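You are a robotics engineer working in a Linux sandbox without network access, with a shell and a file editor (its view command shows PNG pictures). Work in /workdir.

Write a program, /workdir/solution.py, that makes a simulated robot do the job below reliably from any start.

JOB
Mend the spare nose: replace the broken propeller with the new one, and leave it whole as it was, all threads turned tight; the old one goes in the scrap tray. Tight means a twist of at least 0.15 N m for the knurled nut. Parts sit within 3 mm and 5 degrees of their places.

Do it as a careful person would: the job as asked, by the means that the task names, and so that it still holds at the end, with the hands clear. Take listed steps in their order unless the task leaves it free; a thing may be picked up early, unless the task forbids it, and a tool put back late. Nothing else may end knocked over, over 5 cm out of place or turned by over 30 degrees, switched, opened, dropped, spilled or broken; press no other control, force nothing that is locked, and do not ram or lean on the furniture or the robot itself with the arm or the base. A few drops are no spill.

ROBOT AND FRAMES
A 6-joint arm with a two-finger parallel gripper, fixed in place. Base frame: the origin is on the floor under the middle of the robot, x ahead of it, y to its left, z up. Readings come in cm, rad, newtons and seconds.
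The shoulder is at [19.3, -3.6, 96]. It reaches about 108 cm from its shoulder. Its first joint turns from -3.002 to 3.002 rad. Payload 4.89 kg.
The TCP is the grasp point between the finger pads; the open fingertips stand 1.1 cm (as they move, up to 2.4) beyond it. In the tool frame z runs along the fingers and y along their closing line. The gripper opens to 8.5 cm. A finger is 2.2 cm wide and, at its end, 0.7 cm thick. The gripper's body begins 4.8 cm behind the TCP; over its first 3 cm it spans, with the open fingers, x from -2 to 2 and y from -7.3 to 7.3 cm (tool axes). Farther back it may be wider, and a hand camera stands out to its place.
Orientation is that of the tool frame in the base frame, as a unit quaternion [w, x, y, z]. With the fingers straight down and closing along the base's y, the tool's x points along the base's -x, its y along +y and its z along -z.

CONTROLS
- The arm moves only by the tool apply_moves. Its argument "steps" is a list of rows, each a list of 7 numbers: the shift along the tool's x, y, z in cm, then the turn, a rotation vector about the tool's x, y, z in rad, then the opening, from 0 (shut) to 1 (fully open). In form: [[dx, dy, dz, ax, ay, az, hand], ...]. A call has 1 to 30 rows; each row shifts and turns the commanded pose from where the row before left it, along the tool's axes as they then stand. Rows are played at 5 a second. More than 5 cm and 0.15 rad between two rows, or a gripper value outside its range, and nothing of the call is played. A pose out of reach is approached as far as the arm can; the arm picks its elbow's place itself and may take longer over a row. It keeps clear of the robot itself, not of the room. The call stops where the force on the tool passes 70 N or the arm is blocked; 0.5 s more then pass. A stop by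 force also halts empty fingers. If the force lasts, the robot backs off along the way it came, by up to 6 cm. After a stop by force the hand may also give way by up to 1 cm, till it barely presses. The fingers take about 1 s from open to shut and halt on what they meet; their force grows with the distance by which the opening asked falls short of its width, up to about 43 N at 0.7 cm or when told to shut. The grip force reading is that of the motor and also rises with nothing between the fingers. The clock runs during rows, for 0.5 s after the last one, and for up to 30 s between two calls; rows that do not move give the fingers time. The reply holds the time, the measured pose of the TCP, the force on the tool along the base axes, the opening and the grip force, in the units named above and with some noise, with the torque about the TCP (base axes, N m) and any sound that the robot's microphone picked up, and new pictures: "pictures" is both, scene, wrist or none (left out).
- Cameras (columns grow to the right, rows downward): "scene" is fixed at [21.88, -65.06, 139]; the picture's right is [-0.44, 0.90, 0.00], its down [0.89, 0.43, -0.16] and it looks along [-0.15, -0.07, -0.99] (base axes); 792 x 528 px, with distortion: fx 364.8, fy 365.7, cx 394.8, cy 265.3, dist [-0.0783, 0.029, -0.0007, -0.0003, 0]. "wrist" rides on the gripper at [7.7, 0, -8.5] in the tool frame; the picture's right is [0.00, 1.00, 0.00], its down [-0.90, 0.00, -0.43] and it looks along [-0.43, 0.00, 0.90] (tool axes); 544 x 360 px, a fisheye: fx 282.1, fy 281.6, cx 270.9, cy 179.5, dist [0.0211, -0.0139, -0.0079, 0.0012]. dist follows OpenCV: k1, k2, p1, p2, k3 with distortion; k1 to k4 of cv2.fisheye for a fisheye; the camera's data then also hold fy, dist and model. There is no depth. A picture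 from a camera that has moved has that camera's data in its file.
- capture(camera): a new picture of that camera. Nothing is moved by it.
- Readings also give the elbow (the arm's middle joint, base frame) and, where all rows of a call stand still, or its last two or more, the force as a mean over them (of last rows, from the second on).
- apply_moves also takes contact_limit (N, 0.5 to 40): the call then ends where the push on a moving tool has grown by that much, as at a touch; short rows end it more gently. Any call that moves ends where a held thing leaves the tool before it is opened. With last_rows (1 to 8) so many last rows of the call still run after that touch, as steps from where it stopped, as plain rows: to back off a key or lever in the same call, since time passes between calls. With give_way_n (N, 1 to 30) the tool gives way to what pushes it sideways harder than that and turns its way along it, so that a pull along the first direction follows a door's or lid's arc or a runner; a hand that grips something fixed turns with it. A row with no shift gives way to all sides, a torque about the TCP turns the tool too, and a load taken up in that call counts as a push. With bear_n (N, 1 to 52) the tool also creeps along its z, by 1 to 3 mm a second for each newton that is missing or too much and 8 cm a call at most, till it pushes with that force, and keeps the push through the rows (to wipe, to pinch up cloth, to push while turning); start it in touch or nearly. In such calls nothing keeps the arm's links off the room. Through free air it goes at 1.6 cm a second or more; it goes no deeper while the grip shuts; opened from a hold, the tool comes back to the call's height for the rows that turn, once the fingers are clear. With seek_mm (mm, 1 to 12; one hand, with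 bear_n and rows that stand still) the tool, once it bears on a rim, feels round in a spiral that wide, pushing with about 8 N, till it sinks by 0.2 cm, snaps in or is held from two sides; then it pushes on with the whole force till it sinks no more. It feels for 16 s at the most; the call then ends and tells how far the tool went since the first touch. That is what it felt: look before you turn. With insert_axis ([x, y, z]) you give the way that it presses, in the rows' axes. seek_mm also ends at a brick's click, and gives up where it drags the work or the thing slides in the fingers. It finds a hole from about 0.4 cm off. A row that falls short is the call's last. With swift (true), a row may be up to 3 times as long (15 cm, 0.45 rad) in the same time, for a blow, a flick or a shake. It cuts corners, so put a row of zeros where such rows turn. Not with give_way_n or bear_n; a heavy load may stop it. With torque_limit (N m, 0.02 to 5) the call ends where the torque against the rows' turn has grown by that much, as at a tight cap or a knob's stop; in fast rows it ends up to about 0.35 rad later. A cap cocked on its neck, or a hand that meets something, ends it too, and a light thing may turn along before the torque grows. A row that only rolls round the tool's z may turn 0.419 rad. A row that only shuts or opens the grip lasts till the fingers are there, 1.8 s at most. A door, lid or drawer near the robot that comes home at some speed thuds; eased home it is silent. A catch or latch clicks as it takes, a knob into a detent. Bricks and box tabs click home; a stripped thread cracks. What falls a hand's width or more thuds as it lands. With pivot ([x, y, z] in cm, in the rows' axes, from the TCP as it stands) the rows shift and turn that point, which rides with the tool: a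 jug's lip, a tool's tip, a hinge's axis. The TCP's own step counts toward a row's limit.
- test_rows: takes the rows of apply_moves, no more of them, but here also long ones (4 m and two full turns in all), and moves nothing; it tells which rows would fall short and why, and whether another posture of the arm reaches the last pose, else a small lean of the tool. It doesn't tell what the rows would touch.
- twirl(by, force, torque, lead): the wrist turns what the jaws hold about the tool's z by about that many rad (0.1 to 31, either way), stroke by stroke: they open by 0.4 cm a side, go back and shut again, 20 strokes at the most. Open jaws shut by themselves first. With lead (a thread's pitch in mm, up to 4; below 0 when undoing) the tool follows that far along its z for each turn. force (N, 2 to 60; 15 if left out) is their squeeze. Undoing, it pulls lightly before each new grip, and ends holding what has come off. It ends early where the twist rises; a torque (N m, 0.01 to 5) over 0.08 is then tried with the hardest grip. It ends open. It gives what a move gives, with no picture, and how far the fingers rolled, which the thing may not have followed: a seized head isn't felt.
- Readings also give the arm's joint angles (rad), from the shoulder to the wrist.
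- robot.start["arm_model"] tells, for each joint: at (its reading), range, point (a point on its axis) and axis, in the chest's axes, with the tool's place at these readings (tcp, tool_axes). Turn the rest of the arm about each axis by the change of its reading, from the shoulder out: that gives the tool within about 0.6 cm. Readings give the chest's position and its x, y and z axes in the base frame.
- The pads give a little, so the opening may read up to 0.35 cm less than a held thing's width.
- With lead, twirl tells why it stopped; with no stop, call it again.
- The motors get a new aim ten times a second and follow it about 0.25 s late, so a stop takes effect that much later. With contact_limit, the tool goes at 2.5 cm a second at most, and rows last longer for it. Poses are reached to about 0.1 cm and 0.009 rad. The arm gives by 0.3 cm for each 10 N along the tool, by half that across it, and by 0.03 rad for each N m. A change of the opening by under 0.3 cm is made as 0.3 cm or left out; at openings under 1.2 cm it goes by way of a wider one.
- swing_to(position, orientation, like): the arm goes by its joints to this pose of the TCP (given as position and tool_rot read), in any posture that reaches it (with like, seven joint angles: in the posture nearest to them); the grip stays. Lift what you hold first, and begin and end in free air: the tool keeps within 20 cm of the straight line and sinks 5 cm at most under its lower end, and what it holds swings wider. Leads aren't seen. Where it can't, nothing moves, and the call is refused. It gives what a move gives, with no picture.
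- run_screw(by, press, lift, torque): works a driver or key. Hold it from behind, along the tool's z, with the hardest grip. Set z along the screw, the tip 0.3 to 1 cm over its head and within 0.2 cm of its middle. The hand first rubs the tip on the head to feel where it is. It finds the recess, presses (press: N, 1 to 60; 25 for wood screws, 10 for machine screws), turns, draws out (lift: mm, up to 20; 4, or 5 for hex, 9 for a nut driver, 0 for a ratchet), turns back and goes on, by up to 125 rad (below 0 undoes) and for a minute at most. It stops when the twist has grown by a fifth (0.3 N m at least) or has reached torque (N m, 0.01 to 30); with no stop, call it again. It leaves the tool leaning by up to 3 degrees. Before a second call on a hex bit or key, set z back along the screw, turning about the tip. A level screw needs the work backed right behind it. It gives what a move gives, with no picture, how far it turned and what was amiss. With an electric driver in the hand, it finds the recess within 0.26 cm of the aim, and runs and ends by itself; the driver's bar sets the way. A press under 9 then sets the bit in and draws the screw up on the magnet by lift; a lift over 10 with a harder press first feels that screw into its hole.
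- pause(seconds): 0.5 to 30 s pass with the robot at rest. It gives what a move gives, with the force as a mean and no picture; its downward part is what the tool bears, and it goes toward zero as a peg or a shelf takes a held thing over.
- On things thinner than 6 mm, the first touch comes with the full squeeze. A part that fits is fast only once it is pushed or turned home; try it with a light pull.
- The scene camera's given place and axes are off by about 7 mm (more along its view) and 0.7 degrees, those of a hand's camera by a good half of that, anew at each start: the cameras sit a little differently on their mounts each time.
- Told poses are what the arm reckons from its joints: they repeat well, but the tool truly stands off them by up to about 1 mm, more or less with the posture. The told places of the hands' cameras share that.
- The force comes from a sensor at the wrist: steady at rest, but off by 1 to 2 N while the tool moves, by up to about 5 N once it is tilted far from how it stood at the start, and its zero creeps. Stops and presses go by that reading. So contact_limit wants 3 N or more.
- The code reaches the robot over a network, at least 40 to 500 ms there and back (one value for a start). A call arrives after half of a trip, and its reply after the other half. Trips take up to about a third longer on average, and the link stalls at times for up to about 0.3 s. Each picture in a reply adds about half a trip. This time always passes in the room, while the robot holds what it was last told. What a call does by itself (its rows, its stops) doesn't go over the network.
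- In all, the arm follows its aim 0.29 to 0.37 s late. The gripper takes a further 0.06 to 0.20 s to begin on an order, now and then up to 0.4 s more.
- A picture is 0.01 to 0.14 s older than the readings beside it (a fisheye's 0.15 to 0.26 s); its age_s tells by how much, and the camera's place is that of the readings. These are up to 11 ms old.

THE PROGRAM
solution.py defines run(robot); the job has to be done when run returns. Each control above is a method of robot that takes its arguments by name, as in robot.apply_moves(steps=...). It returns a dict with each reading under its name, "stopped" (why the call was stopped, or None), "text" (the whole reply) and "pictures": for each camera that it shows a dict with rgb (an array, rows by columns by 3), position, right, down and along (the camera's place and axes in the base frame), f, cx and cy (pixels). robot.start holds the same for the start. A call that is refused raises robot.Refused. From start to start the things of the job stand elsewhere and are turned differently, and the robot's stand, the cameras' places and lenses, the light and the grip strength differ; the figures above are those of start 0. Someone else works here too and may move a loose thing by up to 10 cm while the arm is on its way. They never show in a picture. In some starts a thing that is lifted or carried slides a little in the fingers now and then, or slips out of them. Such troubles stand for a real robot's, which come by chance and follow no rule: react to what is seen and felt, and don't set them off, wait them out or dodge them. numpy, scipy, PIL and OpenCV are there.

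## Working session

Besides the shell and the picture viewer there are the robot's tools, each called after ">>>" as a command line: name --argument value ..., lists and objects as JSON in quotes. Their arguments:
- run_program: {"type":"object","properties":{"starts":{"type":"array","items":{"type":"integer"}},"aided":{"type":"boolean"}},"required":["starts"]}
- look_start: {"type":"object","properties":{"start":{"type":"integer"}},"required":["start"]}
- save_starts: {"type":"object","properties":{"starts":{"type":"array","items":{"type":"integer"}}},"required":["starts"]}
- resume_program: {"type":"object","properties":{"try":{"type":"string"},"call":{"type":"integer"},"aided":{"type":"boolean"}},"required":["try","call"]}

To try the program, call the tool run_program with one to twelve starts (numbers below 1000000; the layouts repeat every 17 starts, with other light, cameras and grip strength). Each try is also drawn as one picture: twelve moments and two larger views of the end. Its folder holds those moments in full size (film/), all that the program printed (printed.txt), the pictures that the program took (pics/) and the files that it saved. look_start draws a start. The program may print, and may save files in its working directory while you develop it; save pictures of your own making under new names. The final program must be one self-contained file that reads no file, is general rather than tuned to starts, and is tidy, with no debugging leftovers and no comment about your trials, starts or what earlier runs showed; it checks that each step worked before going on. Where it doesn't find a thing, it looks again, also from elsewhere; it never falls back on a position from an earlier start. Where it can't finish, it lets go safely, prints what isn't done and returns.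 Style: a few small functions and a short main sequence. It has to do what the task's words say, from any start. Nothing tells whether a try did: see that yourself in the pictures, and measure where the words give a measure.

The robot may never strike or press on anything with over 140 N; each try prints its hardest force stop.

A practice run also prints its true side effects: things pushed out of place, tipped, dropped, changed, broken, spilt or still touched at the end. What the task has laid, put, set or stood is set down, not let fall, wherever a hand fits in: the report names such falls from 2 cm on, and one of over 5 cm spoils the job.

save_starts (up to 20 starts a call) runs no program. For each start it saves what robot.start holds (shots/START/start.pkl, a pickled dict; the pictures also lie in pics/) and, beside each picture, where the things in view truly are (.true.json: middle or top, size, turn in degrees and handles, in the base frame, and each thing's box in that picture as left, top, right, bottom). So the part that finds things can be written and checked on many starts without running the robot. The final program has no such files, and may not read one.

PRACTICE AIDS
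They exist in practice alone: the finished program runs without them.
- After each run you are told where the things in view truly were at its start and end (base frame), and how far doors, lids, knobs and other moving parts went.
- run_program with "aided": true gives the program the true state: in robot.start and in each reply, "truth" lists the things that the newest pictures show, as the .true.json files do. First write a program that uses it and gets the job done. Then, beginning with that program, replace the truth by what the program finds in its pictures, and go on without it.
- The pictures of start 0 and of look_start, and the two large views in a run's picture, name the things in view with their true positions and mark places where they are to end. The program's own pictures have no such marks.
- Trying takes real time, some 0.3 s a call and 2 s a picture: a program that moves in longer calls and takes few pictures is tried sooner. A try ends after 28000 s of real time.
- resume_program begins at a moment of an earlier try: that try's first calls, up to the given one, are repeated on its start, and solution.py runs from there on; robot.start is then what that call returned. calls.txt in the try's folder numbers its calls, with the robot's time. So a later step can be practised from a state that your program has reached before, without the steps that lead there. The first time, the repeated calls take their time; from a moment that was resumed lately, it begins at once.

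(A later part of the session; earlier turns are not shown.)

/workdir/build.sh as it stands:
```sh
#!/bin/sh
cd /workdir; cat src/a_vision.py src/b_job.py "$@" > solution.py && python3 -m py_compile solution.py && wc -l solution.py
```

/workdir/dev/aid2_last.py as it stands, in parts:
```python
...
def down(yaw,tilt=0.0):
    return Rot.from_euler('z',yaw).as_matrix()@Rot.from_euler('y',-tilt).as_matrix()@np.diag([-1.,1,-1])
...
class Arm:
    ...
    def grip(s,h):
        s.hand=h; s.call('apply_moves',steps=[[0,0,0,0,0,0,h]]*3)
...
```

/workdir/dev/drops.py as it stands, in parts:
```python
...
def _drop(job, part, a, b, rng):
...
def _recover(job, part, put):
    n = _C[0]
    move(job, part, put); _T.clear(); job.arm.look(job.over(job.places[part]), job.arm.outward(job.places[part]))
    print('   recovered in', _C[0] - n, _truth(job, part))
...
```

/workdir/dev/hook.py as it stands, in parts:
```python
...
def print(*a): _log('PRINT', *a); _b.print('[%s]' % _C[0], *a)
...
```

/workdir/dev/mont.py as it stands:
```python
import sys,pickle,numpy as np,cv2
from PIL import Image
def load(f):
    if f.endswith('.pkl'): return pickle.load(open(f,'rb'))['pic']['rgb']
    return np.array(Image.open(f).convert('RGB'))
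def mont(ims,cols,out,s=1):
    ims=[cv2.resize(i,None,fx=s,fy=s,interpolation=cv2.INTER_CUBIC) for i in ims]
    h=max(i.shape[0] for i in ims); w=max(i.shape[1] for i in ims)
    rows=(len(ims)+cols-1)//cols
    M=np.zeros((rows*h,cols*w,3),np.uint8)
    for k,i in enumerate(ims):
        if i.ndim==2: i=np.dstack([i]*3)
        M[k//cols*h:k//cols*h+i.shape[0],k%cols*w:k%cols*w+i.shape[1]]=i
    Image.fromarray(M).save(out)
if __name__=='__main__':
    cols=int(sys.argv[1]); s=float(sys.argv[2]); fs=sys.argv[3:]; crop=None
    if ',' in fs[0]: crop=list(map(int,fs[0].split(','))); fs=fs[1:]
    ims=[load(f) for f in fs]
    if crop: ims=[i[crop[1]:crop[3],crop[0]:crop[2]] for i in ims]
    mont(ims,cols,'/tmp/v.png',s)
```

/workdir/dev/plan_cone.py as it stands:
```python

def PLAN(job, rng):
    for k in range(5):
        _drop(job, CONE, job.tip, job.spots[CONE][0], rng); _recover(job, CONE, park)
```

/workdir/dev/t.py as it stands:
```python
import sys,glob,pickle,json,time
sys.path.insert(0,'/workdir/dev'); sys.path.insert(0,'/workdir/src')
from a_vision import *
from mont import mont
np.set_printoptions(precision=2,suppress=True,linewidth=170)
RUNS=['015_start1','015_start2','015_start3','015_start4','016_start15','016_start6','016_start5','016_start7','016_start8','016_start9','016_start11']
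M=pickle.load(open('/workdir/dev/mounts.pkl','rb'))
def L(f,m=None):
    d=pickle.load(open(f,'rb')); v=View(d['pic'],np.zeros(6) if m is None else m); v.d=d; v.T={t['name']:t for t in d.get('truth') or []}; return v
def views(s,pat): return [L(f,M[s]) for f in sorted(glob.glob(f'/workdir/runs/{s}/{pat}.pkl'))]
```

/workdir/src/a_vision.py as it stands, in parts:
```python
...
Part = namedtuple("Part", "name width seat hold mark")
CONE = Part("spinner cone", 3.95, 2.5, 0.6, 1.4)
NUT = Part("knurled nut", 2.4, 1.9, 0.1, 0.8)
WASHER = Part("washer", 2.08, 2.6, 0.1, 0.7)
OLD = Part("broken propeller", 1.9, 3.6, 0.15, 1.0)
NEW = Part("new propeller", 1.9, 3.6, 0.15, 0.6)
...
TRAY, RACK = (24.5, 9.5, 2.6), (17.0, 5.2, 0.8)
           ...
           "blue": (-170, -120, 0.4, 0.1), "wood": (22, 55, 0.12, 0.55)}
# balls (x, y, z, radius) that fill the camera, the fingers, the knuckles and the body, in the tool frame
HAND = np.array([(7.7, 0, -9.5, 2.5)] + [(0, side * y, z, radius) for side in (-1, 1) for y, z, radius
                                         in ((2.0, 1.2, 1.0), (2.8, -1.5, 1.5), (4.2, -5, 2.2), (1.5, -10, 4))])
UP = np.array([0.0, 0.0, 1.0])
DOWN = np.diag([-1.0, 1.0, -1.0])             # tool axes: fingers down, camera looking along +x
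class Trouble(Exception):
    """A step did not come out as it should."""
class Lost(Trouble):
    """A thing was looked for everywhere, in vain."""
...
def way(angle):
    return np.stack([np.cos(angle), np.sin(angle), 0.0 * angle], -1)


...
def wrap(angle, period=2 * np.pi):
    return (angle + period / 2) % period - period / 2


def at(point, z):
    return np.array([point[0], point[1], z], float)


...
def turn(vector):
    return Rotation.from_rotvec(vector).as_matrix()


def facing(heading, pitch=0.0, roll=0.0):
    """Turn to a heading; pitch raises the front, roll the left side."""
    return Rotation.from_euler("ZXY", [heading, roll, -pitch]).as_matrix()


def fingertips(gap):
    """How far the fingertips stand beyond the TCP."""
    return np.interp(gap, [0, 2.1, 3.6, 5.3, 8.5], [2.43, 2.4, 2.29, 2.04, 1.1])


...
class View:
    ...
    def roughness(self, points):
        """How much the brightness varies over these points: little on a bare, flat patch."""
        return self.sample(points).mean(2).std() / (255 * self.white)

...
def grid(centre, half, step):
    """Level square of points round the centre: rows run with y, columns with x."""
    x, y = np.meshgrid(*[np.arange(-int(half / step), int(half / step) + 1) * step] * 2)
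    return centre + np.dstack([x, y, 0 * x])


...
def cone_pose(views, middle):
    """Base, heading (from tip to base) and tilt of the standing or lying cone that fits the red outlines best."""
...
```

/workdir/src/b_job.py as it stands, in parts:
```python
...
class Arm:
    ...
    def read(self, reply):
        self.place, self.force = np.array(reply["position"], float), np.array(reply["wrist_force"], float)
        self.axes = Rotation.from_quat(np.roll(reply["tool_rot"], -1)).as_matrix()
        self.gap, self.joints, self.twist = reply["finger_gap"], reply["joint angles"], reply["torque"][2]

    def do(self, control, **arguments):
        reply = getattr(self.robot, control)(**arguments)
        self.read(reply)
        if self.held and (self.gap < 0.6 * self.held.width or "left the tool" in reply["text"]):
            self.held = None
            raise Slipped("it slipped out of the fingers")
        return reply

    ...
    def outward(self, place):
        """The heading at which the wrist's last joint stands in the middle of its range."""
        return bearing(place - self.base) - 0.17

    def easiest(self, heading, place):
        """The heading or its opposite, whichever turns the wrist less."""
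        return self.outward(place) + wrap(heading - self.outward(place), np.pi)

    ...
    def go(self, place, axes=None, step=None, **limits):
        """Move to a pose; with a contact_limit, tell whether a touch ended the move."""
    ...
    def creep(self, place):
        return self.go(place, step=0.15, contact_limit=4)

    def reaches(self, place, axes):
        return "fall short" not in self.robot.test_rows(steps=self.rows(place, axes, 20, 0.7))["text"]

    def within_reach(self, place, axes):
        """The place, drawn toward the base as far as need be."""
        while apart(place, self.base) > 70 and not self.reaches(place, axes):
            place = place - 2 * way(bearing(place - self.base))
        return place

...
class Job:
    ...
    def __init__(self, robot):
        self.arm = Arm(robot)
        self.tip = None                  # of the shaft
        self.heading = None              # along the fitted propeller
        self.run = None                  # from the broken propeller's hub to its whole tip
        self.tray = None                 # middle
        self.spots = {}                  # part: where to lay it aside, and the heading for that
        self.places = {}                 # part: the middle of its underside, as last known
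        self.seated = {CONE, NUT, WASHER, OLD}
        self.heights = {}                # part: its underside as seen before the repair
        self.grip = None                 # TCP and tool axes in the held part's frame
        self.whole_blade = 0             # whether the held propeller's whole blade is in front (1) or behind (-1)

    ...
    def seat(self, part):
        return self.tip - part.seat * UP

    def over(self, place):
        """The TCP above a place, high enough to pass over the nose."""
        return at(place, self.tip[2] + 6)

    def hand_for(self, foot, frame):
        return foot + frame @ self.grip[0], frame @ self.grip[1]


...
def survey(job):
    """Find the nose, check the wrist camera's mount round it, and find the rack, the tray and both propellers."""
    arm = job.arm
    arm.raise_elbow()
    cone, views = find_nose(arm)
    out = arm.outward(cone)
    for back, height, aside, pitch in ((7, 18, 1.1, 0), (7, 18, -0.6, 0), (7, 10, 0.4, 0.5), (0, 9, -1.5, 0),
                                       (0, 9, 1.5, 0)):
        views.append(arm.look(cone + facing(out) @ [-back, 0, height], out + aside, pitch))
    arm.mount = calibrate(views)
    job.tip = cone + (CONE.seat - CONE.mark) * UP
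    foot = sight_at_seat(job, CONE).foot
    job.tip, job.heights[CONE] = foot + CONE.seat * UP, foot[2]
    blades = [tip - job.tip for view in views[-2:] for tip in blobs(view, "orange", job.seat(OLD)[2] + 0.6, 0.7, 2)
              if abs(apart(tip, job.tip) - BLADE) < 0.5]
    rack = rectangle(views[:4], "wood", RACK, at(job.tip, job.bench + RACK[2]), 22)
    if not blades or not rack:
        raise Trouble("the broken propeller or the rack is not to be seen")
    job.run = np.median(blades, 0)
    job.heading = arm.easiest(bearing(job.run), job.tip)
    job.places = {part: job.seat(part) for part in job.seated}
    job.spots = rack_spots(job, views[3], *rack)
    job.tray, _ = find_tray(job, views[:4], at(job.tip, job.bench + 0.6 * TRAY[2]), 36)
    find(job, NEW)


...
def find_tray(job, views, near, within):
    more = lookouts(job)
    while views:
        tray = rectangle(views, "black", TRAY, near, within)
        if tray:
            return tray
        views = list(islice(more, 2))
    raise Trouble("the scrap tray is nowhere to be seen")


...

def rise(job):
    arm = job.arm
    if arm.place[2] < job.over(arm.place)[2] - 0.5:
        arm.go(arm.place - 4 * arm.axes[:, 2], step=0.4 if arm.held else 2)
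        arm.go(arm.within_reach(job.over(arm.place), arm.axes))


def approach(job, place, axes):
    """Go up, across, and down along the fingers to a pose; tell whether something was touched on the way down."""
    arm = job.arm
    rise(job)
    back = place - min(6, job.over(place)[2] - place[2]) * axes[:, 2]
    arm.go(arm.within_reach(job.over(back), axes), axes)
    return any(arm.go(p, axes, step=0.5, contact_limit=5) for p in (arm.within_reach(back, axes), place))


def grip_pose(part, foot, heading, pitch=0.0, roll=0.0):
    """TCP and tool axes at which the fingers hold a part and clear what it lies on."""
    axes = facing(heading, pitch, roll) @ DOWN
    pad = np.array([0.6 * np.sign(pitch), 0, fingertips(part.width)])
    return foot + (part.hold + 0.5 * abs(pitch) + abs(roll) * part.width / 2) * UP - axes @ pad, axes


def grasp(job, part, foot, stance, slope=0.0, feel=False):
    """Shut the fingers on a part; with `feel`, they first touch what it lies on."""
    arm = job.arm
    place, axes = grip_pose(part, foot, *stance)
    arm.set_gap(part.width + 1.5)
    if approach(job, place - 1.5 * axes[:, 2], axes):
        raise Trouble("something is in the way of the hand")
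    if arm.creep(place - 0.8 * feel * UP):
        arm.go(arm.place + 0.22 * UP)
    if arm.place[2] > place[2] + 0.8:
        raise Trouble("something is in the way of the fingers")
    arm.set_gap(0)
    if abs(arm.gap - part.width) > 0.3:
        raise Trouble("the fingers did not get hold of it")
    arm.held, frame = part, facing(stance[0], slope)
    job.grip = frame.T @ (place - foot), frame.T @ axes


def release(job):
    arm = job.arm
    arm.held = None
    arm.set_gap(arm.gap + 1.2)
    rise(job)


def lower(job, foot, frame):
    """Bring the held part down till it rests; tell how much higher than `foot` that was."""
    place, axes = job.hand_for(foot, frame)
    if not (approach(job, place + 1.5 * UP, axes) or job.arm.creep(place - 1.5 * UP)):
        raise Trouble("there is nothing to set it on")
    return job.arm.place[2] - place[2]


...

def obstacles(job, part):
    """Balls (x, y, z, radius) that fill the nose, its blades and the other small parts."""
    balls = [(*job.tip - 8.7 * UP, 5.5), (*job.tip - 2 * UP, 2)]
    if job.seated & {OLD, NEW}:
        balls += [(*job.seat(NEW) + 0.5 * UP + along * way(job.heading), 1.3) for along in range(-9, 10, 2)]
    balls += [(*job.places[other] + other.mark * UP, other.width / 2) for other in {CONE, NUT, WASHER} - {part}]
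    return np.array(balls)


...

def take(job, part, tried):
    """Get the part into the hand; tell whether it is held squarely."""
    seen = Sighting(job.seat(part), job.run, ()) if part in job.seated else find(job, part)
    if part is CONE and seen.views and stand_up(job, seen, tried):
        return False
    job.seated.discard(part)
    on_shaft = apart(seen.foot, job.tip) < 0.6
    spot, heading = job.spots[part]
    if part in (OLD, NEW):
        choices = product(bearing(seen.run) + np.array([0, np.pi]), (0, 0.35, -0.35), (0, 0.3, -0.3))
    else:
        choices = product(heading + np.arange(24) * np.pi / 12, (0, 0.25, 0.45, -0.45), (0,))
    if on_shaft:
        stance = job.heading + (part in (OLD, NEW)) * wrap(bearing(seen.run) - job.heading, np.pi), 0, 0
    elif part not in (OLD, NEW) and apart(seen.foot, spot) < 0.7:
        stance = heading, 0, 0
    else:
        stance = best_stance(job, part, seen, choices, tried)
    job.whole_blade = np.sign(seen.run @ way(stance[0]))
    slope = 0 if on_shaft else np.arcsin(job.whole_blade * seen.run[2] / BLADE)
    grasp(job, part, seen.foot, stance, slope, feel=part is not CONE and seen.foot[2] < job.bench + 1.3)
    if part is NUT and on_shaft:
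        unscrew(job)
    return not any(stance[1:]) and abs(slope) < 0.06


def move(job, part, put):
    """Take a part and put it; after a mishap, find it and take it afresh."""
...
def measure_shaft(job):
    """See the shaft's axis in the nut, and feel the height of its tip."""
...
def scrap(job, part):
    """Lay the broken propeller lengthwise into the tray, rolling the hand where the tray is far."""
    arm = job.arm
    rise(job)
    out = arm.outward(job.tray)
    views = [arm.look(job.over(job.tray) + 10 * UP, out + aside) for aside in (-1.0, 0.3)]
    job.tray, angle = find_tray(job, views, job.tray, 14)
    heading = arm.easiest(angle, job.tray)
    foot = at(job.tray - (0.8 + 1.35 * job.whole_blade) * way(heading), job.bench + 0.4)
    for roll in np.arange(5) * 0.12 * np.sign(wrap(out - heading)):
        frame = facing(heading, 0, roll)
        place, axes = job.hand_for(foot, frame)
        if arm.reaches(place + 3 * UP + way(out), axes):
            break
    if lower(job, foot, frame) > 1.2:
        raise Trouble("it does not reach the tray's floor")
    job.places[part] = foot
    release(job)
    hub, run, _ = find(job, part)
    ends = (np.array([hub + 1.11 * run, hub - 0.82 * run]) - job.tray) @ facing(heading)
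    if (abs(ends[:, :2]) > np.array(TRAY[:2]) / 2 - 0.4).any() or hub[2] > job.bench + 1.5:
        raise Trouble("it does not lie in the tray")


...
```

```bash
cd /workdir && grep -n -m1 -B4 -A1 "hardest press" runs/022_start118/log.txt | cut -c1-330; grep -A8 "LOWER . 44.86" runs/022_start118/log.txt | cut -c1-130; grep -h "hardest\|force stop" runs/022_start118/printed.txt | head -3; python3 - <<'EOF'
import json,glob
for s in (0,2,7):
    for t in json.load(open(sorted(glob.glob(f'/workdir/shots/{s}/pics/*scene.true.json'))[0])) if False else []: pass
import pickle
for f in sorted(glob.glob('/workdir/runs/022_start118/0*.pkl'))[:8]:
    for t in pickle.load(open(f,'rb'))['truth']:
        if 'leaflet' in t['name'] or 'tape' in t['name']: print({k:t[k] for k in t if k!='box'})
    break
EOF
```

```text
239-LOWER [ 44.67 -48.29  76.64] 
240-  #163 apply 397.7 [44.63, -48.93, 81.81] [0.3, 2.3, 0.4] -0.16 4.16 q7 -0.8 
241-  #164 apply 399.9 [44.55, -48.9, 92.84] [0.5, 2.3, 0.8] -0.18 4.16 q7 -0.8 
242-  #165 apply 405.5 [46.76, -39.14, 92.83] [-1.4, 1.2, -0.2] 0.16 4.16 q7 -2.6 
243:  #166 apply 411.6 [46.7, -39.14, 80.86] [-1.5, 1.3, -0.6] 0.17 4.16 q7 -2.5 {'contact_limit': 5} the forearm leant on something, up to 68 N hardest press of base, trunk or arm so far: 68 N
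244-  #167 apply 412.6 [46.77, -39.18, 80.91] [-1.6, 1.3, -0.3] 0.2 4.16 q7 -2.5 {'contact_limit': 5} the forearm leant on something, up to 80 N hardest press of base, trunk or arm so far: 79 N stops so far: 1 stopped in row 2: the arm was blocked (forearm on something outside); the commanded pose is now the measured one
LOWER [ 44.86 -47.95  75.55] 
  #290 apply 682.1 [64.13, -51.61, 81.99] [2.5, 0.4, -1.1] 0.14 4.06 q7 -0.8  hardest press of base, trunk or arm so far: 79 N sto
  test would fall short: row 1 (row 1: joint 3 at its end (1 is at the shoulder); short by 6.0 cm and 0.0 rad; no cle
  #293 apply 684.6 [62.64, -50.32, 92.75] [3.3, -0.3, -1.9] 0.13 4.06 q7 -0.8  hardest press of base, trunk or arm so far: 79 N st
  #294 apply 688.4 [51.29, -42.17, 92.82] [-0.1, 0.5, -1.6] 0.03 4.06 q7 -1.2  hardest press of base, trunk or arm so far: 79 N st
  #295 apply 691.9 [51.24, -42.17, 87.22] [0.6, -1.2, -0.5] -0.11 4.06 q7 -1.2 {'contact_limit': 5} hardest press of base, trunk o
 -> lower 9.355941704460392
  #296 apply 693.5 [51.22, -42.17, 87.23] [-0.6, -0.1, -0.7] 0.0 5.25 q7 -1.2  hardest press of base, trunk or arm so far: 79 N st
  #297 apply 694.9 [54.06, -39.6, 88.57] [-1.3, 0.3, -0.3] 0.05 5.25 q7 -1.0  hardest press of base, trunk or arm so far: 79 N sto
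{'name': 'red tape gun', 'centre': [55.3, -12.6, 76.9], 'size': [30.7, 12.5, 5.8], 'yaw': 2.0, 'tilt': 0, 'foot_top_z': [74.0, 79.8], 'handles': [[46.0, -14.6, 76.9]]}
```

```bash
cd /workdir && cat > /tmp/ik.py <<'EOF'
exec(open('/workdir/dev/t.py').read())
s=pickle.load(open('/workdir/shots/0/start.pkl','rb')); m=s['arm_model']; C=np.array(s['chest position'])
P=np.array(m['point']);A=np.array(m['axis']);Q=np.array(m['at'])
print(P+C, np.array(m['tcp'])+C)
def fk(q):
    pts=np.vstack([P,m['tcp']]); ax=np.array(m['tool_axes']).T
    for k in reversed(range(7)):
        R=turn(A[k]*(q[k]-Q[k])); pts[k+1:]=P[k]+(pts[k+1:]-P[k])@R.T; ax=R@ax
    return pts+C,ax
def ik(p,R,q):
    for it in range(1):
        f=lambda x:(lambda a:np.r_[a[0][-1]-p,20*Rotation.from_matrix(a[1]@R.T).as_rotvec()])(fk(np.insert(x,2,0)))
        r=least_squares(f,np.delete(q,2),max_nfev=60)
    return np.insert(r.x,2,0),r.cost
base=at(P[0]+C,0)
for r in (57,68,78):
  for lean in (1.0,1.1):
    row=[]
    for rel in (-2.1,-1.85,-1.6,-1.35,-1.1,1.1,1.35,1.6,1.85,2.1,2.35):
        p=at(base+r*way(-1.0),77); h=-1.0-0.17+rel; q=np.array([-1.17,0.4,0,1.7,2.1,1.57,-rel])
        for t in (0,.33,.66,1): q,c=ik(p,facing(h,-lean*t)@DOWN,q)
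        pts,_=fk(q); row.append('%4.1f:%3.0f/%4.1f%s'%(rel,pts[4:7,2].min(),q[5],'!' if c>1e-3 else ' '))
    print(r,lean,' '.join(row))
EOF
python3 /tmp/ik.py
```

```text
[[  6.01   0.01  95.98]
 [ 19.32  -3.62  95.98]
 [ 19.32  -3.62  95.98]
 [  6.74   0.03 138.48]
 [ -3.49 -37.44 133.13]
 [  8.77 -40.78 133.13]
 [  6.13 -50.43 123.14]] [  6.13 -50.44 108.93]
57 1.0 -2.1: 85/ 0.6  -1.9: 85/ 0.6  -1.6: 85/ 0.7  -1.4: 85/ 0.8  -1.1: 85/ 0.9   1.1: 85/ 2.3   1.4: 85/ 2.4   1.6: 85/ 2.5   1.9: 85/ 2.6   2.1: 85/ 2.5   2.4: 84/ 2.4 
57 1.1 -2.1: 83/ 0.5  -1.9: 83/ 0.5  -1.6: 83/ 0.6  -1.4: 83/ 0.8  -1.1: 83/ 0.9   1.1: 83/ 2.3   1.4: 83/ 2.5   1.6: 83/ 2.6   1.9: 83/ 2.7   2.1: 83/ 2.6   2.4: 81/ 2.5 
68 1.0 -2.1: 85/ 0.6  -1.9: 85/ 0.6  -1.6: 85/ 0.6  -1.4: 85/ 0.8  -1.1: 85/ 0.9   1.1: 85/ 2.3   1.4: 85/ 2.4   1.6: 85/ 2.5   1.9: 85/ 2.6   2.1: 85/ 2.5   2.4: 84/ 2.4 
68 1.1 -2.1: 83/ 0.5  -1.9: 83/ 0.5  -1.6: 83/ 0.6  -1.4: 83/ 0.7  -1.1: 83/ 0.9   1.1: 83/ 2.3   1.4: 83/ 2.5   1.6: 83/ 2.6   1.9: 83/ 2.7   2.1: 83/ 2.6   2.4: 81/ 2.4 
78 1.0 -2.1: 85/ 0.6  -1.9: 85/ 0.6  -1.6: 85/ 0.6  -1.4: 85/ 0.7  -1.1: 85/ 0.9   1.1: 85/ 2.3!  1.4: 85/ 2.4   1.6: 85/ 2.5   1.9: 85/ 2.6   2.1: 85/ 2.5   2.4: 84/ 2.4 
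78 1.1 -2.1: 83/ 0.5  -1.9: 83/ 0.5  -1.6: 83/ 0.5  -1.4: 83/ 0.7  -1.1: 83/ 0.8   1.1: 84/ 2.4!  1.4: 83/ 2.5   1.6: 83/ 2.6   1.9: 83/ 2.7   2.1: 83/ 2.6   2.4: 81/ 2.4 
```

```bash
cd /workdir && sed -i 's/pts\[4:7,2\].min()/pts[4:6,2].min()/; s/for lean in (1.0,1.1)/for lean in (1.0,1.1,1.2)/' /tmp/ik.py && python3 /tmp/ik.py | tail -9
```

```text
57 1.0 -2.1: 89/ 0.6  -1.9: 93/ 0.6  -1.6: 95/ 0.7  -1.4: 97/ 0.8  -1.1: 98/ 0.9   1.1: 97/ 2.3   1.4: 96/ 2.4   1.6: 94/ 2.5   1.9: 90/ 2.6   2.1: 87/ 2.5   2.4: 84/ 2.4 
57 1.1 -2.1: 87/ 0.5  -1.9: 92/ 0.5  -1.6: 94/ 0.6  -1.4: 96/ 0.8  -1.1: 96/ 0.9   1.1: 96/ 2.3   1.4: 95/ 2.5   1.6: 93/ 2.6   1.9: 89/ 2.7   2.1: 84/ 2.6   2.4: 81/ 2.5 
57 1.2 -2.1: 85/ 0.4  -1.9: 91/ 0.4  -1.6: 93/ 0.6  -1.4: 94/ 0.7  -1.1: 95/ 0.9   1.1: 94/ 2.4   1.4: 94/ 2.5   1.6: 92/ 2.7   1.9: 87/ 2.8   2.1: 81/ 2.7   2.4: 78/ 2.5 
68 1.0 -2.1: 87/ 0.6  -1.9: 91/ 0.6  -1.6: 94/ 0.6  -1.4: 96/ 0.8  -1.1: 97/ 0.9   1.1: 97/ 2.3   1.4: 96/ 2.4   1.6: 93/ 2.5   1.9: 90/ 2.6   2.1: 86/ 2.5   2.4: 84/ 2.4 
68 1.1 -2.1: 85/ 0.5  -1.9: 90/ 0.5  -1.6: 93/ 0.6  -1.4: 95/ 0.7  -1.1: 96/ 0.9   1.1: 96/ 2.3   1.4: 95/ 2.5   1.6: 92/ 2.6   1.9: 88/ 2.7   2.1: 84/ 2.6   2.4: 81/ 2.4 
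68 1.2 -2.1: 82/ 0.4  -1.9: 88/ 0.4  -1.6: 92/ 0.5  -1.4: 94/ 0.7  -1.1: 94/ 0.8   1.1: 94/ 2.4   1.4: 93/ 2.5   1.6: 91/ 2.7   1.9: 86/ 2.8   2.1: 81/ 2.7   2.4: 78/ 2.5 
78 1.0 -2.1: 86/ 0.6  -1.9: 90/ 0.6  -1.6: 94/ 0.6  -1.4: 96/ 0.7  -1.1: 97/ 0.9   1.1: 97/ 2.3!  1.4: 96/ 2.4   1.6: 93/ 2.5   1.9: 90/ 2.6   2.1: 86/ 2.5   2.4: 84/ 2.4 
78 1.1 -2.1: 84/ 0.5  -1.9: 88/ 0.5  -1.6: 92/ 0.5  -1.4: 95/ 0.7  -1.1: 96/ 0.8   1.1: 96/ 2.4!  1.4: 95/ 2.5   1.6: 92/ 2.6   1.9: 88/ 2.7   2.1: 83/ 2.6   2.4: 81/ 2.4 
78 1.2 -2.1: 81/ 0.4  -1.9: 87/ 0.4  -1.6: 91/ 0.5  -1.4: 93/ 0.6  -1.1: 94/ 0.8   1.1: 95/ 2.4!  1.4: 93/ 2.5   1.6: 91/ 2.7   1.9: 86/ 2.8   2.1: 80/ 2.7   2.4: 78/ 2.5 
```

```bash
cd /workdir && python3 - <<'EOF'
a=open('src/a_vision.py').read(); b=open('src/b_job.py').read()
def rep(s,old,new):
    assert s.count(old)==1,(s.count(old),old); return s.replace(old,new)
i=a.index("# balls (x, y, z, radius) that fill the camera"); j=a.index("UP = np.array")
a=a[:i]+a[j:]
a=rep(a,'Part("spinner cone", 3.95,','Part("spinner cone", 3.94,')
a=rep(a,'Part("knurled nut", 2.4,','Part("knurled nut", 2.38,')
b=rep(b,"    if abs(arm.gap - part.width) > 0.3:","    if abs(arm.gap - part.width) > 0.15:")
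b=rep(b,'''    if not (approach(job, place + 1.5 * UP, axes) or job.arm.creep(place - 1.5 * UP)):
        raise Trouble("there is nothing to set it on")
    return job.arm.place[2] - place[2]
''','''    if approach(job, place + 1.5 * UP, axes):
        raise Trouble("something is in the way")
    if not job.arm.creep(place - 1.5 * UP):
        raise Trouble("there is nothing to set it on")
''')
b=rep(b,'''    """Bring the held part down till it rests; tell how much higher than `foot` that was."""''','''    """Bring the held part down till it rests at about this pose."""''')
b=rep(b,'''    if lower(job, foot, frame) > 1.2:
        raise Trouble("it does not reach the tray's floor")
''','''    lower(job, foot, frame)
''')
i=b.index("def obstacles("); j=b.index("def take(")
b=b[:i]+'''def overlap(job, part, place, axes):
    """How deep the hand would cut into the nose, the tray or another part; all are taken as balls."""
    hand = [(7.7, 0, -9.5, 2.5), (0, 0, -17, 4.5), (0, 0, -24, 6)]
    for side, (y, z, radius) in product((-1, 1), ((1.1, 1.3, 0.9), (1.8, -1.5, 1.4), (3.2, -5, 2.2), (0.3, -10, 4))):
        hand.append((0, side * (y + part.width / 2), z, radius))
    things = [(*job.tip - 8.7 * UP, 5.5), (*job.tip - 2 * UP, 2)]
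    things += [(*job.places[other] + other.mark * UP, other.width / 2) for other in {CONE, NUT, WASHER} - {part}]
    if job.seated & {OLD, NEW}:
        things += [(*job.seat(NEW) + 0.5 * UP + along * way(job.heading), 1.3) for along in range(-9, 10, 2)]
    for x, y in [*product(np.linspace(-1, 1, 21), (-1, 1)), *product((-1, 1), np.linspace(-1, 1, 9))]:
        things.append((*job.tray + facing(job.tray_heading) @ [x * TRAY[0] / 2.1, y * TRAY[1] / 2.1, 0.3], 0.8))
    hand, things = np.array(hand), np.array(things)
    distances = np.linalg.norm((place + hand[:, :3] @ axes.T)[:, None] - things[:, :3], axis=2)
    return max(0, (hand[:, 3:] + things[:, 3] - distances).max())


def best_stance(job, part, seen, choices, tried, liked=0.0):
    """The reachable heading, pitch and roll that leave the fingers and the hand most room; new ones come first."""
    pad = grid(np.zeros(3), 1.3, 0.1) * [1, 0.4, 0]
    pads = np.vstack([pad + [0, side * (part.width / 2 + 1), 0.3] for side in (-1, 1)])

    def cost(stance):
        heading, pitch, roll = stance
        clutter = sum(view.roughness(seen.foot + pads @ facing(heading).T) for view in seen.views)
        again = sum(abs(wrap(heading - old[0], np.pi)) < 0.4 and (pitch, roll) == old[1:] for old in tried)
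        effort = 2 * abs(pitch - liked) + 2 * abs(roll) + wrap(heading - job.arm.outward(seen.foot)) ** 4 / 50
        return 2 * overlap(job, part, *grip_pose(part, seen.foot, *stance)) + 6 * clutter + 1.5 * again + effort

    for stance in sorted(choices, key=cost):
        place, axes = grip_pose(part, seen.foot, *stance)
        if job.arm.reaches(place + 2 * UP, axes):
            tried.append(stance)
            return stance
    raise Trouble("it lies out of reach")


def stand_up(job, seen, tried):
    """If the cone lies on its side, take it with its tip toward the camera and tip it onto its base on the rack."""
    base, heading, tilt = cone_pose(seen.views, seen.foot + CONE.mark * UP)
    if not tilt:
        return False
    belly = base + facing(heading, tilt)[:, 2] - 1.4 * UP
    choices = product([heading], (0.45, 0.25, 0, -0.4), (0, 0.35, -0.35))
    grasp(job, CONE, belly, best_stance(job, CONE, seen._replace(foot=belly), choices, tried, liked=0.45))
    rise(job)
    spot, poses = job.spots[CONE][0], []
    for aside in (-1.5, 1.5, -1.2, 1.2):                           # leaning sideways keeps the forearm high
        frame = facing(job.arm.outward(spot) + aside, -1.1) @ DOWN @ job.grip[1].T
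        poses.append((spot + 1.9 * UP - 1.4 * frame[:, 2], frame))
    poses.sort(key=lambda pose: overlap(job, CONE, *job.hand_for(*pose)))
    lower(job, *next((pose for pose in poses if job.arm.reaches(*job.hand_for(*pose))), poses[0]))
    job.places[CONE] = spot
    release(job)
    return True


'''+b[j:]
b=rep(b,"        self.tray = None                 # middle\n","        self.tray = None                 # middle\n        self.tray_heading = None\n")
b=rep(b,"    job.tray, _ = find_tray(job, views[:4], at(job.tip, job.bench + 0.6 * TRAY[2]), 36)\n","    find_tray(job, views[:4], at(job.tip, job.bench + 0.6 * TRAY[2]), 36)\n")
b=rep(b,'''        if tray:
            return tray
''','''        if tray:
            job.tray, job.tray_heading = tray[0], job.arm.easiest(tray[1], tray[0])
            return
''')
b=rep(b,'''    raise Trouble("the scrap tray is nowhere to be seen")''','''    raise Lost("the scrap tray is nowhere to be seen")''')
b=rep(b,'''    job.tray, angle = find_tray(job, views, job.tray, 14)
    heading = arm.easiest(angle, job.tray)
''','''    find_tray(job, views, job.tray, 14)
    heading = job.tray_heading
''')
open('src/a_vision.py','w').write(a); open('src/b_job.py','w').write(b)
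open('dev/plan_small.py','w').write('''
def PLAN(job, rng):
    move(job, CONE, park); measure_shaft(job); move(job, NUT, park); move(job, WASHER, park)
    for k in range(8):
        part = (NUT, WASHER)[k % 2]
        _drop(job, part, job.tip, job.spots[part][0], rng); _recover(job, part, park)
''')
open('dev/plan_prop.py','w').write('''
def PLAN(job, rng):
    move(job, CONE, park); measure_shaft(job); move(job, NUT, park); move(job, WASHER, park)
    for k in range(2):
        _drop(job, OLD, job.tip, job.tray, rng); _recover(job, OLD, scrap)
    home = job.places[NEW]
    for k in range(3):
        _drop(job, NEW, job.tip, home, rng); _recover(job, NEW, fit_propeller)
''')
EOF
./build.sh dev/hook.py dev/drops.py dev/plan_cone.py
```

```text
975 solution.py
```

>>> run_program --starts '[115,116,117]' --aided true

```text
start 115: the program ran to its end; ended at 168 s after 94 calls; force stops 0; side effects: none; picture: runs/023_start115/film.png
truly, at the start (base frame, cm): new propeller middle [24.0, -60.7, 76.5], turned -45.0 degrees; spinner cone middle [16.9, -74.9, 86.8], turned -135.0 degrees; broken propeller middle [15.9, -75.8, 83.9], turned -135.0 degrees; scrap tray top [-2.5, -84.4, 74.4], turned -139.0 degrees; brown carton back bottom flap middle [41.5, -28.5, 75.0], turned to 0.0 degrees (shut 90.0, open 0.0); brown carton right bottom flap middle [39.9, -30.7, 74.4], turned to -0.0 degrees (shut 90.0, open 0.0); brown carton back wall middle [47.1, -34.1, 75.0], turned to 178.0 degrees (shut 90.0, open 0.0); brown carton right wall middle [45.2, -36.0, 74.4], turned to 2.0 degrees (shut 90.0, open 0.0); red tape gun middle [33.7, -51.5, 76.9], turned -43.0 degrees; brown carton right top flap middle [50.5, -41.3, 74.4], turned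 to -0.0 degrees (shut 90.0, open 0.0); brown carton back top flap middle [52.7, -39.6, 75.0], turned to 0.0 degrees (shut 90.0, open 0.0); brown carton front bottom flap middle [51.1, -18.9, 74.2], turned to 0.0 degrees (shut 90.0, open 0.0); brown carton left bottom flap middle [53.3, -17.2, 74.8], turned to 0.0 degrees (shut 90.0, open 0.0); brown carton left wall middle [58.6, -22.6, 74.8], turned to 2.0 degrees (shut 90.0, open 0.0); brown carton front top flap middle [62.3, -30.1, 74.2], turned to 0.0 degrees (shut 90.0, open 0.0); brown carton left top flap middle [63.9, -27.9, 74.8], turned to 0.0 degrees (shut 90.0, open 0.0)
truly, at the end (base frame, cm): new propeller middle [24.0, -60.7, 76.5], turned -45.0 degrees; thick washer middle [16.9, -74.9, 84.7], turned -135.0 degrees; knurled nut middle [16.9, -74.9, 85.6], turned -135.0 degrees; spinner cone middle [6.2, -15.7, 6.3], turned 47.0 degrees; broken propeller middle [15.9, -75.8, 83.9], turned -135.0 degrees; scrap tray top [-2.5, -84.4, 74.4], turned -139.0 degrees; red tape gun middle [33.7, -51.5, 76.9], turned -43.0 degrees; scrap tray middle [-2.5, -84.4, 75.3], turned -139.0 degrees
truly, parts that move: brown carton back bottom flap turns from 90 (shut) to 0 (open) degrees: 0 at the start, 0 to 0 on the way, 0 at the end; brown carton right bottom flap turns from 90 (shut) to 0 (open) degrees: -0 at the start, -0 to -0 on the way, -0 at the end; brown carton back wall turns from 90 (shut) to 0 (open) degrees: 178 at the start, 178 to 178 on the way, 178 at the end; brown carton right wall turns from 90 (shut) to 0 (open) degrees: 2 at the start, 2 to 2 on the way, 2 at the end; brown carton right top flap turns from 90 (shut) to 0 (open) degrees: -0 at the start, -0 to -0 on the way, -0 at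 the end; brown carton back top flap turns from 90 (shut) to 0 (open) degrees: 0 at the start, 0 to 0 on the way, 0 at the end; brown carton front bottom flap turns from 90 (shut) to 0 (open) degrees: 0 at the start, 0 to 0 on the way, 0 at the end; brown carton left bottom flap turns from 90 (shut) to 0 (open) degrees: 0 at the start, 0 to 0 on the way, 0 at the end
[47] DROPPED spinner cone u -14.5 v -4.0 z [73.5, 79.5] tilt 119 yaw -139.0
[58] spinner cone: the arm did not get there
[75] spinner cone: the arm did not get there
[77] spinner cone: the arm did not get there
[79] spinner cone: the arm did not get there
[81] spinner cone: the arm did not get there
[83] spinner cone: the arm did not get there
[85] spinner cone: the arm did not get there
[87] spinner cone: the arm did not get there
[89] spinner cone: the arm did not get there
[89] FAILED gave up on the spinner cone

start 116: the program ran to its end; ended at 438 s after 225 calls; force stops 0; side effects: prop spinner on the floor; picture: runs/023_start116/film.png
truly, at the start (base frame, cm): new propeller middle [27.5, -64.3, 76.5], turned -45.0 degrees; spinner cone middle [20.4, -78.4, 86.8], turned -135.0 degrees; broken propeller middle [19.5, -79.4, 83.9], turned -135.0 degrees; scrap tray top [13.5, -91.9, 74.4], turned -131.0 degrees; brown carton back wall middle [50.7, -37.6, 75.0], turned to 178.0 degrees (shut 90.0, open 0.0); brown carton back bottom flap middle [45.1, -32.0, 75.0], turned to 0.0 degrees (shut 90.0, open 0.0); brown carton back top flap middle [56.3, -43.2, 75.0], turned to 0.0 degrees (shut 90.0, open 0.0); brown carton front bottom flap middle [54.6, -22.4, 74.2], turned to 0.0 degrees (shut 90.0, open 0.0); red tape gun middle [37.2, -55.0, 76.9], turned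 -43.0 degrees; brown carton left wall middle [62.2, -26.1, 74.8], turned to 2.0 degrees (shut 90.0, open 0.0); brown carton left bottom flap middle [56.8, -20.8, 74.8], turned to 0.0 degrees (shut 90.0, open 0.0); brown carton front top flap middle [65.8, -33.6, 74.2], turned to 0.0 degrees (shut 90.0, open 0.0); brown carton left top flap middle [67.5, -31.4, 74.8], turned to 0.0 degrees (shut 90.0, open 0.0)
truly, at the end (base frame, cm): new propeller middle [27.5, -64.3, 76.5], turned -45.0 degrees; knurled nut middle [20.4, -78.4, 85.6], turned -135.0 degrees; spinner cone middle [-13.7, -28.5, 1.7], turned -173.0 degrees; broken propeller middle [19.5, -79.4, 83.9], turned -135.0 degrees; scrap tray top [13.5, -91.9, 74.4], turned -131.0 degrees; red tape gun middle [37.2, -55.0, 76.9], turned -43.0 degrees; scrap tray middle [13.5, -91.9, 75.3], turned -131.0 degrees
truly, parts that move: brown carton back wall turns from 90 (shut) to 0 (open) degrees: 178 at the start, 178 to 178 on the way, 178 at the end; brown carton back bottom flap turns from 90 (shut) to 0 (open) degrees: 0 at the start, 0 to 0 on the way, 0 at the end; brown carton back top flap turns from 90 (shut) to 0 (open) degrees: 0 at the start, 0 to 0 on the way, 0 at the end; brown carton front bottom flap turns from 90 (shut) to 0 (open) degrees: 0 at the start, 0 to 0 on the way, 0 at the end; brown carton left wall turns from 90 (shut) to 0 (open) degrees: 2 at the start, 2 to 2 on the way, 2 at the end; brown carton left bottom flap turns from 90 (shut) to 0 (open) degrees: 0 at the start, 0 to 0 on the way, 0 at the end; brown carton front top flap turns from 90 (shut) to 0 (open) degrees: 0 at the start, 0 to 0 on the way, 0 at the end; brown carton left top flap turns from 90 (shut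) to 0 (open) degrees: 0 at the start, 0 to 0 on the way, 0 at the end
[51] DROPPED spinner cone u -10.0 v -5.0 z [72.2, 79.2] tilt 119 yaw -71.0
[74] spinner cone: the arm did not get there
[107] spinner cone: the arm did not get there
[130] spinner cone: the fingers did not get hold of it
[156] spinner cone: the arm did not get there
[189] spinner cone: the arm did not get there
[191] spinner cone: it slipped out of the fingers
[222] FAILED the spinner cone is nowhere to be seen

start 117: the program ran to its end; ended at 493 s after 308 calls; force stops 0; side effects: prop spinner on the floor; picture: runs/023_start117/film.png
truly, at the start (base frame, cm): new propeller middle [27.5, -71.4, 76.5], turned -45.0 degrees; spinner cone middle [20.4, -85.5, 86.8], turned -135.0 degrees; broken propeller middle [19.5, -86.4, 83.9], turned -135.0 degrees; scrap tray top [6.9, -97.5, 74.4], turned -130.0 degrees; red tape gun middle [37.2, -62.1, 76.9], turned -43.0 degrees; brown carton right bottom flap middle [43.4, -41.3, 74.4], turned to -0.0 degrees (shut 90.0, open 0.0); brown carton back bottom flap middle [45.1, -39.1, 75.0], turned to 0.0 degrees (shut 90.0, open 0.0); brown carton right wall middle [48.7, -46.6, 74.4], turned to 2.0 degrees (shut 90.0, open 0.0); brown carton back wall middle [50.7, -44.7, 75.0], turned to 178.0 degrees (shut 90.0, open 0.0)
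truly, at the end (base frame, cm): new propeller middle [27.5, -71.4, 76.5], turned -45.0 degrees; knurled nut middle [20.4, -85.5, 85.6], turned -135.0 degrees; spinner cone middle [-69.0, 32.1, 2.3], turned -11.0 degrees; broken propeller middle [19.5, -86.4, 83.9], turned -135.0 degrees; scrap tray top [6.9, -97.5, 74.4], turned -130.0 degrees; red tape gun middle [37.2, -62.1, 76.9], turned -43.0 degrees; scrap tray middle [6.9, -97.5, 75.3], turned -130.0 degrees
truly, parts that move: brown carton right bottom flap turns from 90 (shut) to 0 (open) degrees: -0 at the start, -0 to -0 on the way, -0 at the end; brown carton back bottom flap turns from 90 (shut) to 0 (open) degrees: 0 at the start, 0 to 0 on the way, 0 at the end; brown carton right wall turns from 90 (shut) to 0 (open) degrees: 2 at the start, 2 to 2 on the way, 2 at the end; brown carton back wall turns from 90 (shut) to 0 (open) degrees: 178 at the start, 178 to 178 on the way, 178 at the end; brown carton right top flap turns from 90 (shut) to 0 (open) degrees: -0 at the start, -0 to -0 on the way, -0 at the end; brown carton back top flap turns from 90 (shut) to 0 (open) degrees: 0 at the start, 0 to 0 on the way, 0 at the end; brown carton left wall turns from 90 (shut) to 0 (open) degrees: 2 at the start, 2 to 2 on the way, 2 at the end; brown carton left bottom flap turns from 90 (shut) to 0 (open) degrees: 0 at the start, 0 to 0 on the way, 0 at the end
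[56] DROPPED spinner cone u -7.5 v -7.7 z [72.6, 78.7] tilt 119 yaw 162.0
[74] spinner cone: the fingers did not get hold of it
[96] spinner cone: it slipped out of the fingers
[139] spinner cone: the arm did not get there
[147] spinner cone: the arm did not get there
[155] spinner cone: the arm did not get there
[163] spinner cone: the arm did not get there
[197] spinner cone: it slipped out of the fingers
[238]    recovered in 182 u -14.4 v -6.1 z [74.8, 79.3] tilt 0 yaw 5.0
[264] DROPPED spinner cone u -146.5 v 19.7 z [0.0, 4.5] tilt 0 yaw -11.0
[304] FAILED the spinner cone is nowhere to be seen
```

```bash
cd /workdir && for s in 115 116 117; do echo == $s; sed -n '/DROPPED/,$p' runs/023_start$s/log.txt | grep -v "^  pic\|truth" | awk '/PRINT spinner/{print p3; print p2; print p1; print; n++; if(n>=3) exit} /-> best_st/{print} {p3=p2;p2=p1;p1=$0}' | sed 's/np.float64//g; s/out of reach, approached as far as the arm can/OOR/' | cut -c1-210; done
```

```text
== 115
 -> best_stance ((5.473499218347247), 0.45, 0)
  #56 apply 100.1 [4.5, -67.65, 92.86] [0.4, -0.6, 0.4] 0.01 5.43 q7 -1.6 
  #57 apply 102.1 [2.92, -66.5, 93.0] [0.6, -0.4, -0.2] -0.01 5.43 q7 -1.4  OOR: row 6 (row 6: the arm would meet the robot's body; short by 0.4 cm and 0.087 rad)
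  #58 apply 103.1 [2.92, -66.49, 92.99] [0.5, -0.1, -0.4] -0.01 5.43 q7 -1.4  OOR: row 1 (row 1: the arm would meet the robot's body; short by 0.3 cm and 0.087 rad)
PRINT spinner cone: the arm did not get there
 -> best_stance ((5.466524158184941), 0.25, 0)
LOWER [  3.55 -69.24  76.36] 
  #74 apply 144.3 [-3.55, -68.1, 92.92] [1.3, 1.3, -0.6] -0.12 3.96 q7 0.6  OOR: row 25 (row 25: the arm would meet the robot's body; short by 0.2 cm and 0.07 rad)
  #75 apply 145.3 [-3.54, -68.09, 92.91] [1.8, 1.4, -0.5] -0.12 3.96 q7 0.6  OOR: row 1 (row 1: the arm would meet the robot's body; short by 0.3 cm and 0.087 rad)
PRINT spinner cone: the arm did not get there
LOWER [  2.2  -69.03  74.76] 
  #76 apply 146.3 [-3.44, -68.02, 92.94] [1.5, 1.5, -0.2] -0.13 3.96 q7 0.6  OOR: row 1 (row 1: the arm would meet the robot's body; short by 0.4 cm and 0.087 rad)
  #77 apply 147.3 [-3.43, -68.03, 92.94] [1.2, 1.0, -0.5] -0.08 3.96 q7 0.6  OOR: row 1 (row 1: the arm would meet the robot's body; short by 0.5 cm and 0.105 rad)
PRINT spinner cone: the arm did not get there
== 116
 -> best_stance ((3.8278508178380153), 0.25, 0)
  test would fall short: row 4 (row 4: the arm would meet the robot's body; short by 2.4 cm and 0.332 rad; another po
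  #73 apply 130.1 [2.02, -70.03, 92.84] [-1.9, 1.4, 0.2] -0.19 3.94 q7 0.9  OOR: row 12 (row 12: the arm would meet the robot's body; short by 0.3 cm and 0.035 rad)
  #74 apply 131.3 [2.06, -70.03, 92.83] [-1.8, 1.3, 0.2] -0.19 3.94 q7 0.9  OOR: row 1 (row 1: the arm would meet the robot's body; short by 0.7 cm and 0.087 rad)
PRINT spinner cone: the arm did not get there
 -> best_stance ((3.9385789994533744), 0.45, 0)
  test would fall short: row 4 (row 4: the arm would meet the robot's body; short by 2.1 cm and 0.436 rad; another po
  #106 apply 194.5 [1.82, -69.01, 92.83] [-1.8, 0.8, 0.9] -0.09 3.91 q7 0.9  OOR: row 13 (row 13: the arm would meet the robot's body; short by 0.3 cm and 0.07 rad)
  #107 apply 195.7 [1.83, -69.01, 92.83] [-1.7, 0.5, 0.6] -0.07 3.91 q7 0.9  OOR: row 1 (row 1: the arm would meet the robot's body; short by 0.5 cm and 0.087 rad)
PRINT spinner cone: the arm did not get there
 -> best_stance ((3.914256347959226), 0.45, 0.35)
  #128 apply 241.8 [5.76, -70.87, 80.55] [0.4, 0.9, -0.4] 0.03 5.41 q7 0.7 {'contact_limit': 5}
  #129 apply 245.1 [5.66, -71.71, 79.22] [0.6, 0.5, -0.4] 0.02 5.41 q7 0.7 {'contact_limit': 4}
  #130 apply 247.3 [5.55, -71.76, 79.28] [0.4, 1.4, 0.4] 0.01 3.71 q7 0.7 
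PRINT spinner cone: the fingers did not get hold of it
== 117
 -> best_stance ((4.340862662964179), 0.45, 0.35)
  #72 apply 117.5 [8.43, -85.32, 79.75] [0.1, 0.5, 1.0] -0.02 5.43 q7 0.3 {'contact_limit': 5}
  #73 apply 120.5 [8.65, -86.09, 78.47] [0.3, 0.4, 0.7] -0.03 5.43 q7 0.3 {'contact_limit': 4}
  #74 apply 122.6 [8.64, -86.08, 78.47] [0.3, 0.2, 0.8] -0.03 4.16 q7 0.3 
PRINT spinner cone: the fingers did not get hold of it
 -> best_stance ((4.369182061655729), 0.25, 0.35)
  #93 apply 158.3 [8.37, -86.63, 78.41] [-2.3, 0.2, 0.7] 0.01 3.93 q7 0.2 
  #94 apply 161.6 [7.47, -85.26, 82.09] [0.7, 0.3, 0.0] -0.08 3.93 q7 0.2 
  #96 apply 163.9 [7.5, -85.25, 92.78] [0.4, 0.3, 0.4] -0.04 2.37 q7 0.2  stopped in row 7: the held thing left the tool; the commanded pose is now the measured one
PRINT spinner cone: it slipped out of the fingers
 -> best_stance ((1.7657455244202278), 0.25, 0)
  #137 apply 238.7 [1.64, -77.5, 92.69] [0.5, -1.3, 0.3] 0.15 8.48 q7 0.5  OOR: row 6 (row 6: joint 3 at its end (1 is at the shoulder); short by 0.2 cm and 0.105 rad)
  #138 apply 239.8 [1.64, -77.47, 92.68] [0.3, -1.0, 0.2] 0.09 8.48 q7 0.5 
  #139 apply 240.8 [1.74, -77.26, 92.68] [0.9, -0.8, 0.4] 0.11 8.48 q7 0.5  OOR: row 1 (row 1: joint 3 at its end (1 is at the shoulder); short by 0.1 cm and 0.087 rad)
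PRINT spinner cone: the arm did not get there
```

```bash
cd /workdir && python3 - <<'EOF'
a=open('src/a_vision.py').read(); b=open('src/b_job.py').read()
def rep(s,old,new):
    assert s.count(old)==1,(s.count(old),old); return s.replace(old,new)
a=rep(a,'''def fingertips(gap):''','''def upright(axes):
    """The nearest tool axes with the fingers straight down."""
    across = np.cross(axes[:, 2], -UP)
    return turn(across / np.sinc(np.arccos(min(1, -axes[2, 2])) / np.pi)) @ axes


def fingertips(gap):''')
i=b.index("def rise("); j=b.index("def grip_pose(")
b=b[:i]+'''def rise(job):
    """Draw back along the fingers, then go up and bring the hand upright."""
    arm = job.arm
    if arm.place[2] < job.over(arm.place)[2] - 0.5:
        arm.do("apply_moves", steps=[[0, 0, -0.4, 0, 0, 0, arm.opening]] * 10)
        arm.go(arm.within_reach(job.over(arm.place), upright(arm.axes)), upright(arm.axes))


def approach(job, place, axes):
    """Go up, across, and down along the fingers to a pose; tell whether something was touched on the way down."""
    arm = job.arm
    rise(job)
    back = place - min(6, job.over(place)[2] - place[2]) * axes[:, 2]
    arm.go(arm.within_reach(job.over(back), upright(axes)), upright(axes))
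    return any(arm.go(p, axes, step=0.5, contact_limit=5) for p in (arm.within_reach(back, axes), place))


'''+b[j:]
b=rep(b,"choices = product([heading], (0.45, 0.25, 0, -0.4), (0, 0.35, -0.35))","choices = product([heading], (0.45, 0.25, 0, -0.4), [0])")
b=rep(b,"for aside in (-1.5, 1.5, -1.2, 1.2): ","for aside in (-1.5, 1.5, -1.1, 1.8): ")
open('src/a_vision.py','w').write(a); open('src/b_job.py','w').write(b)
EOF
./build.sh dev/hook.py dev/drops.py dev/plan_cone.py
```

```text
982 solution.py
```

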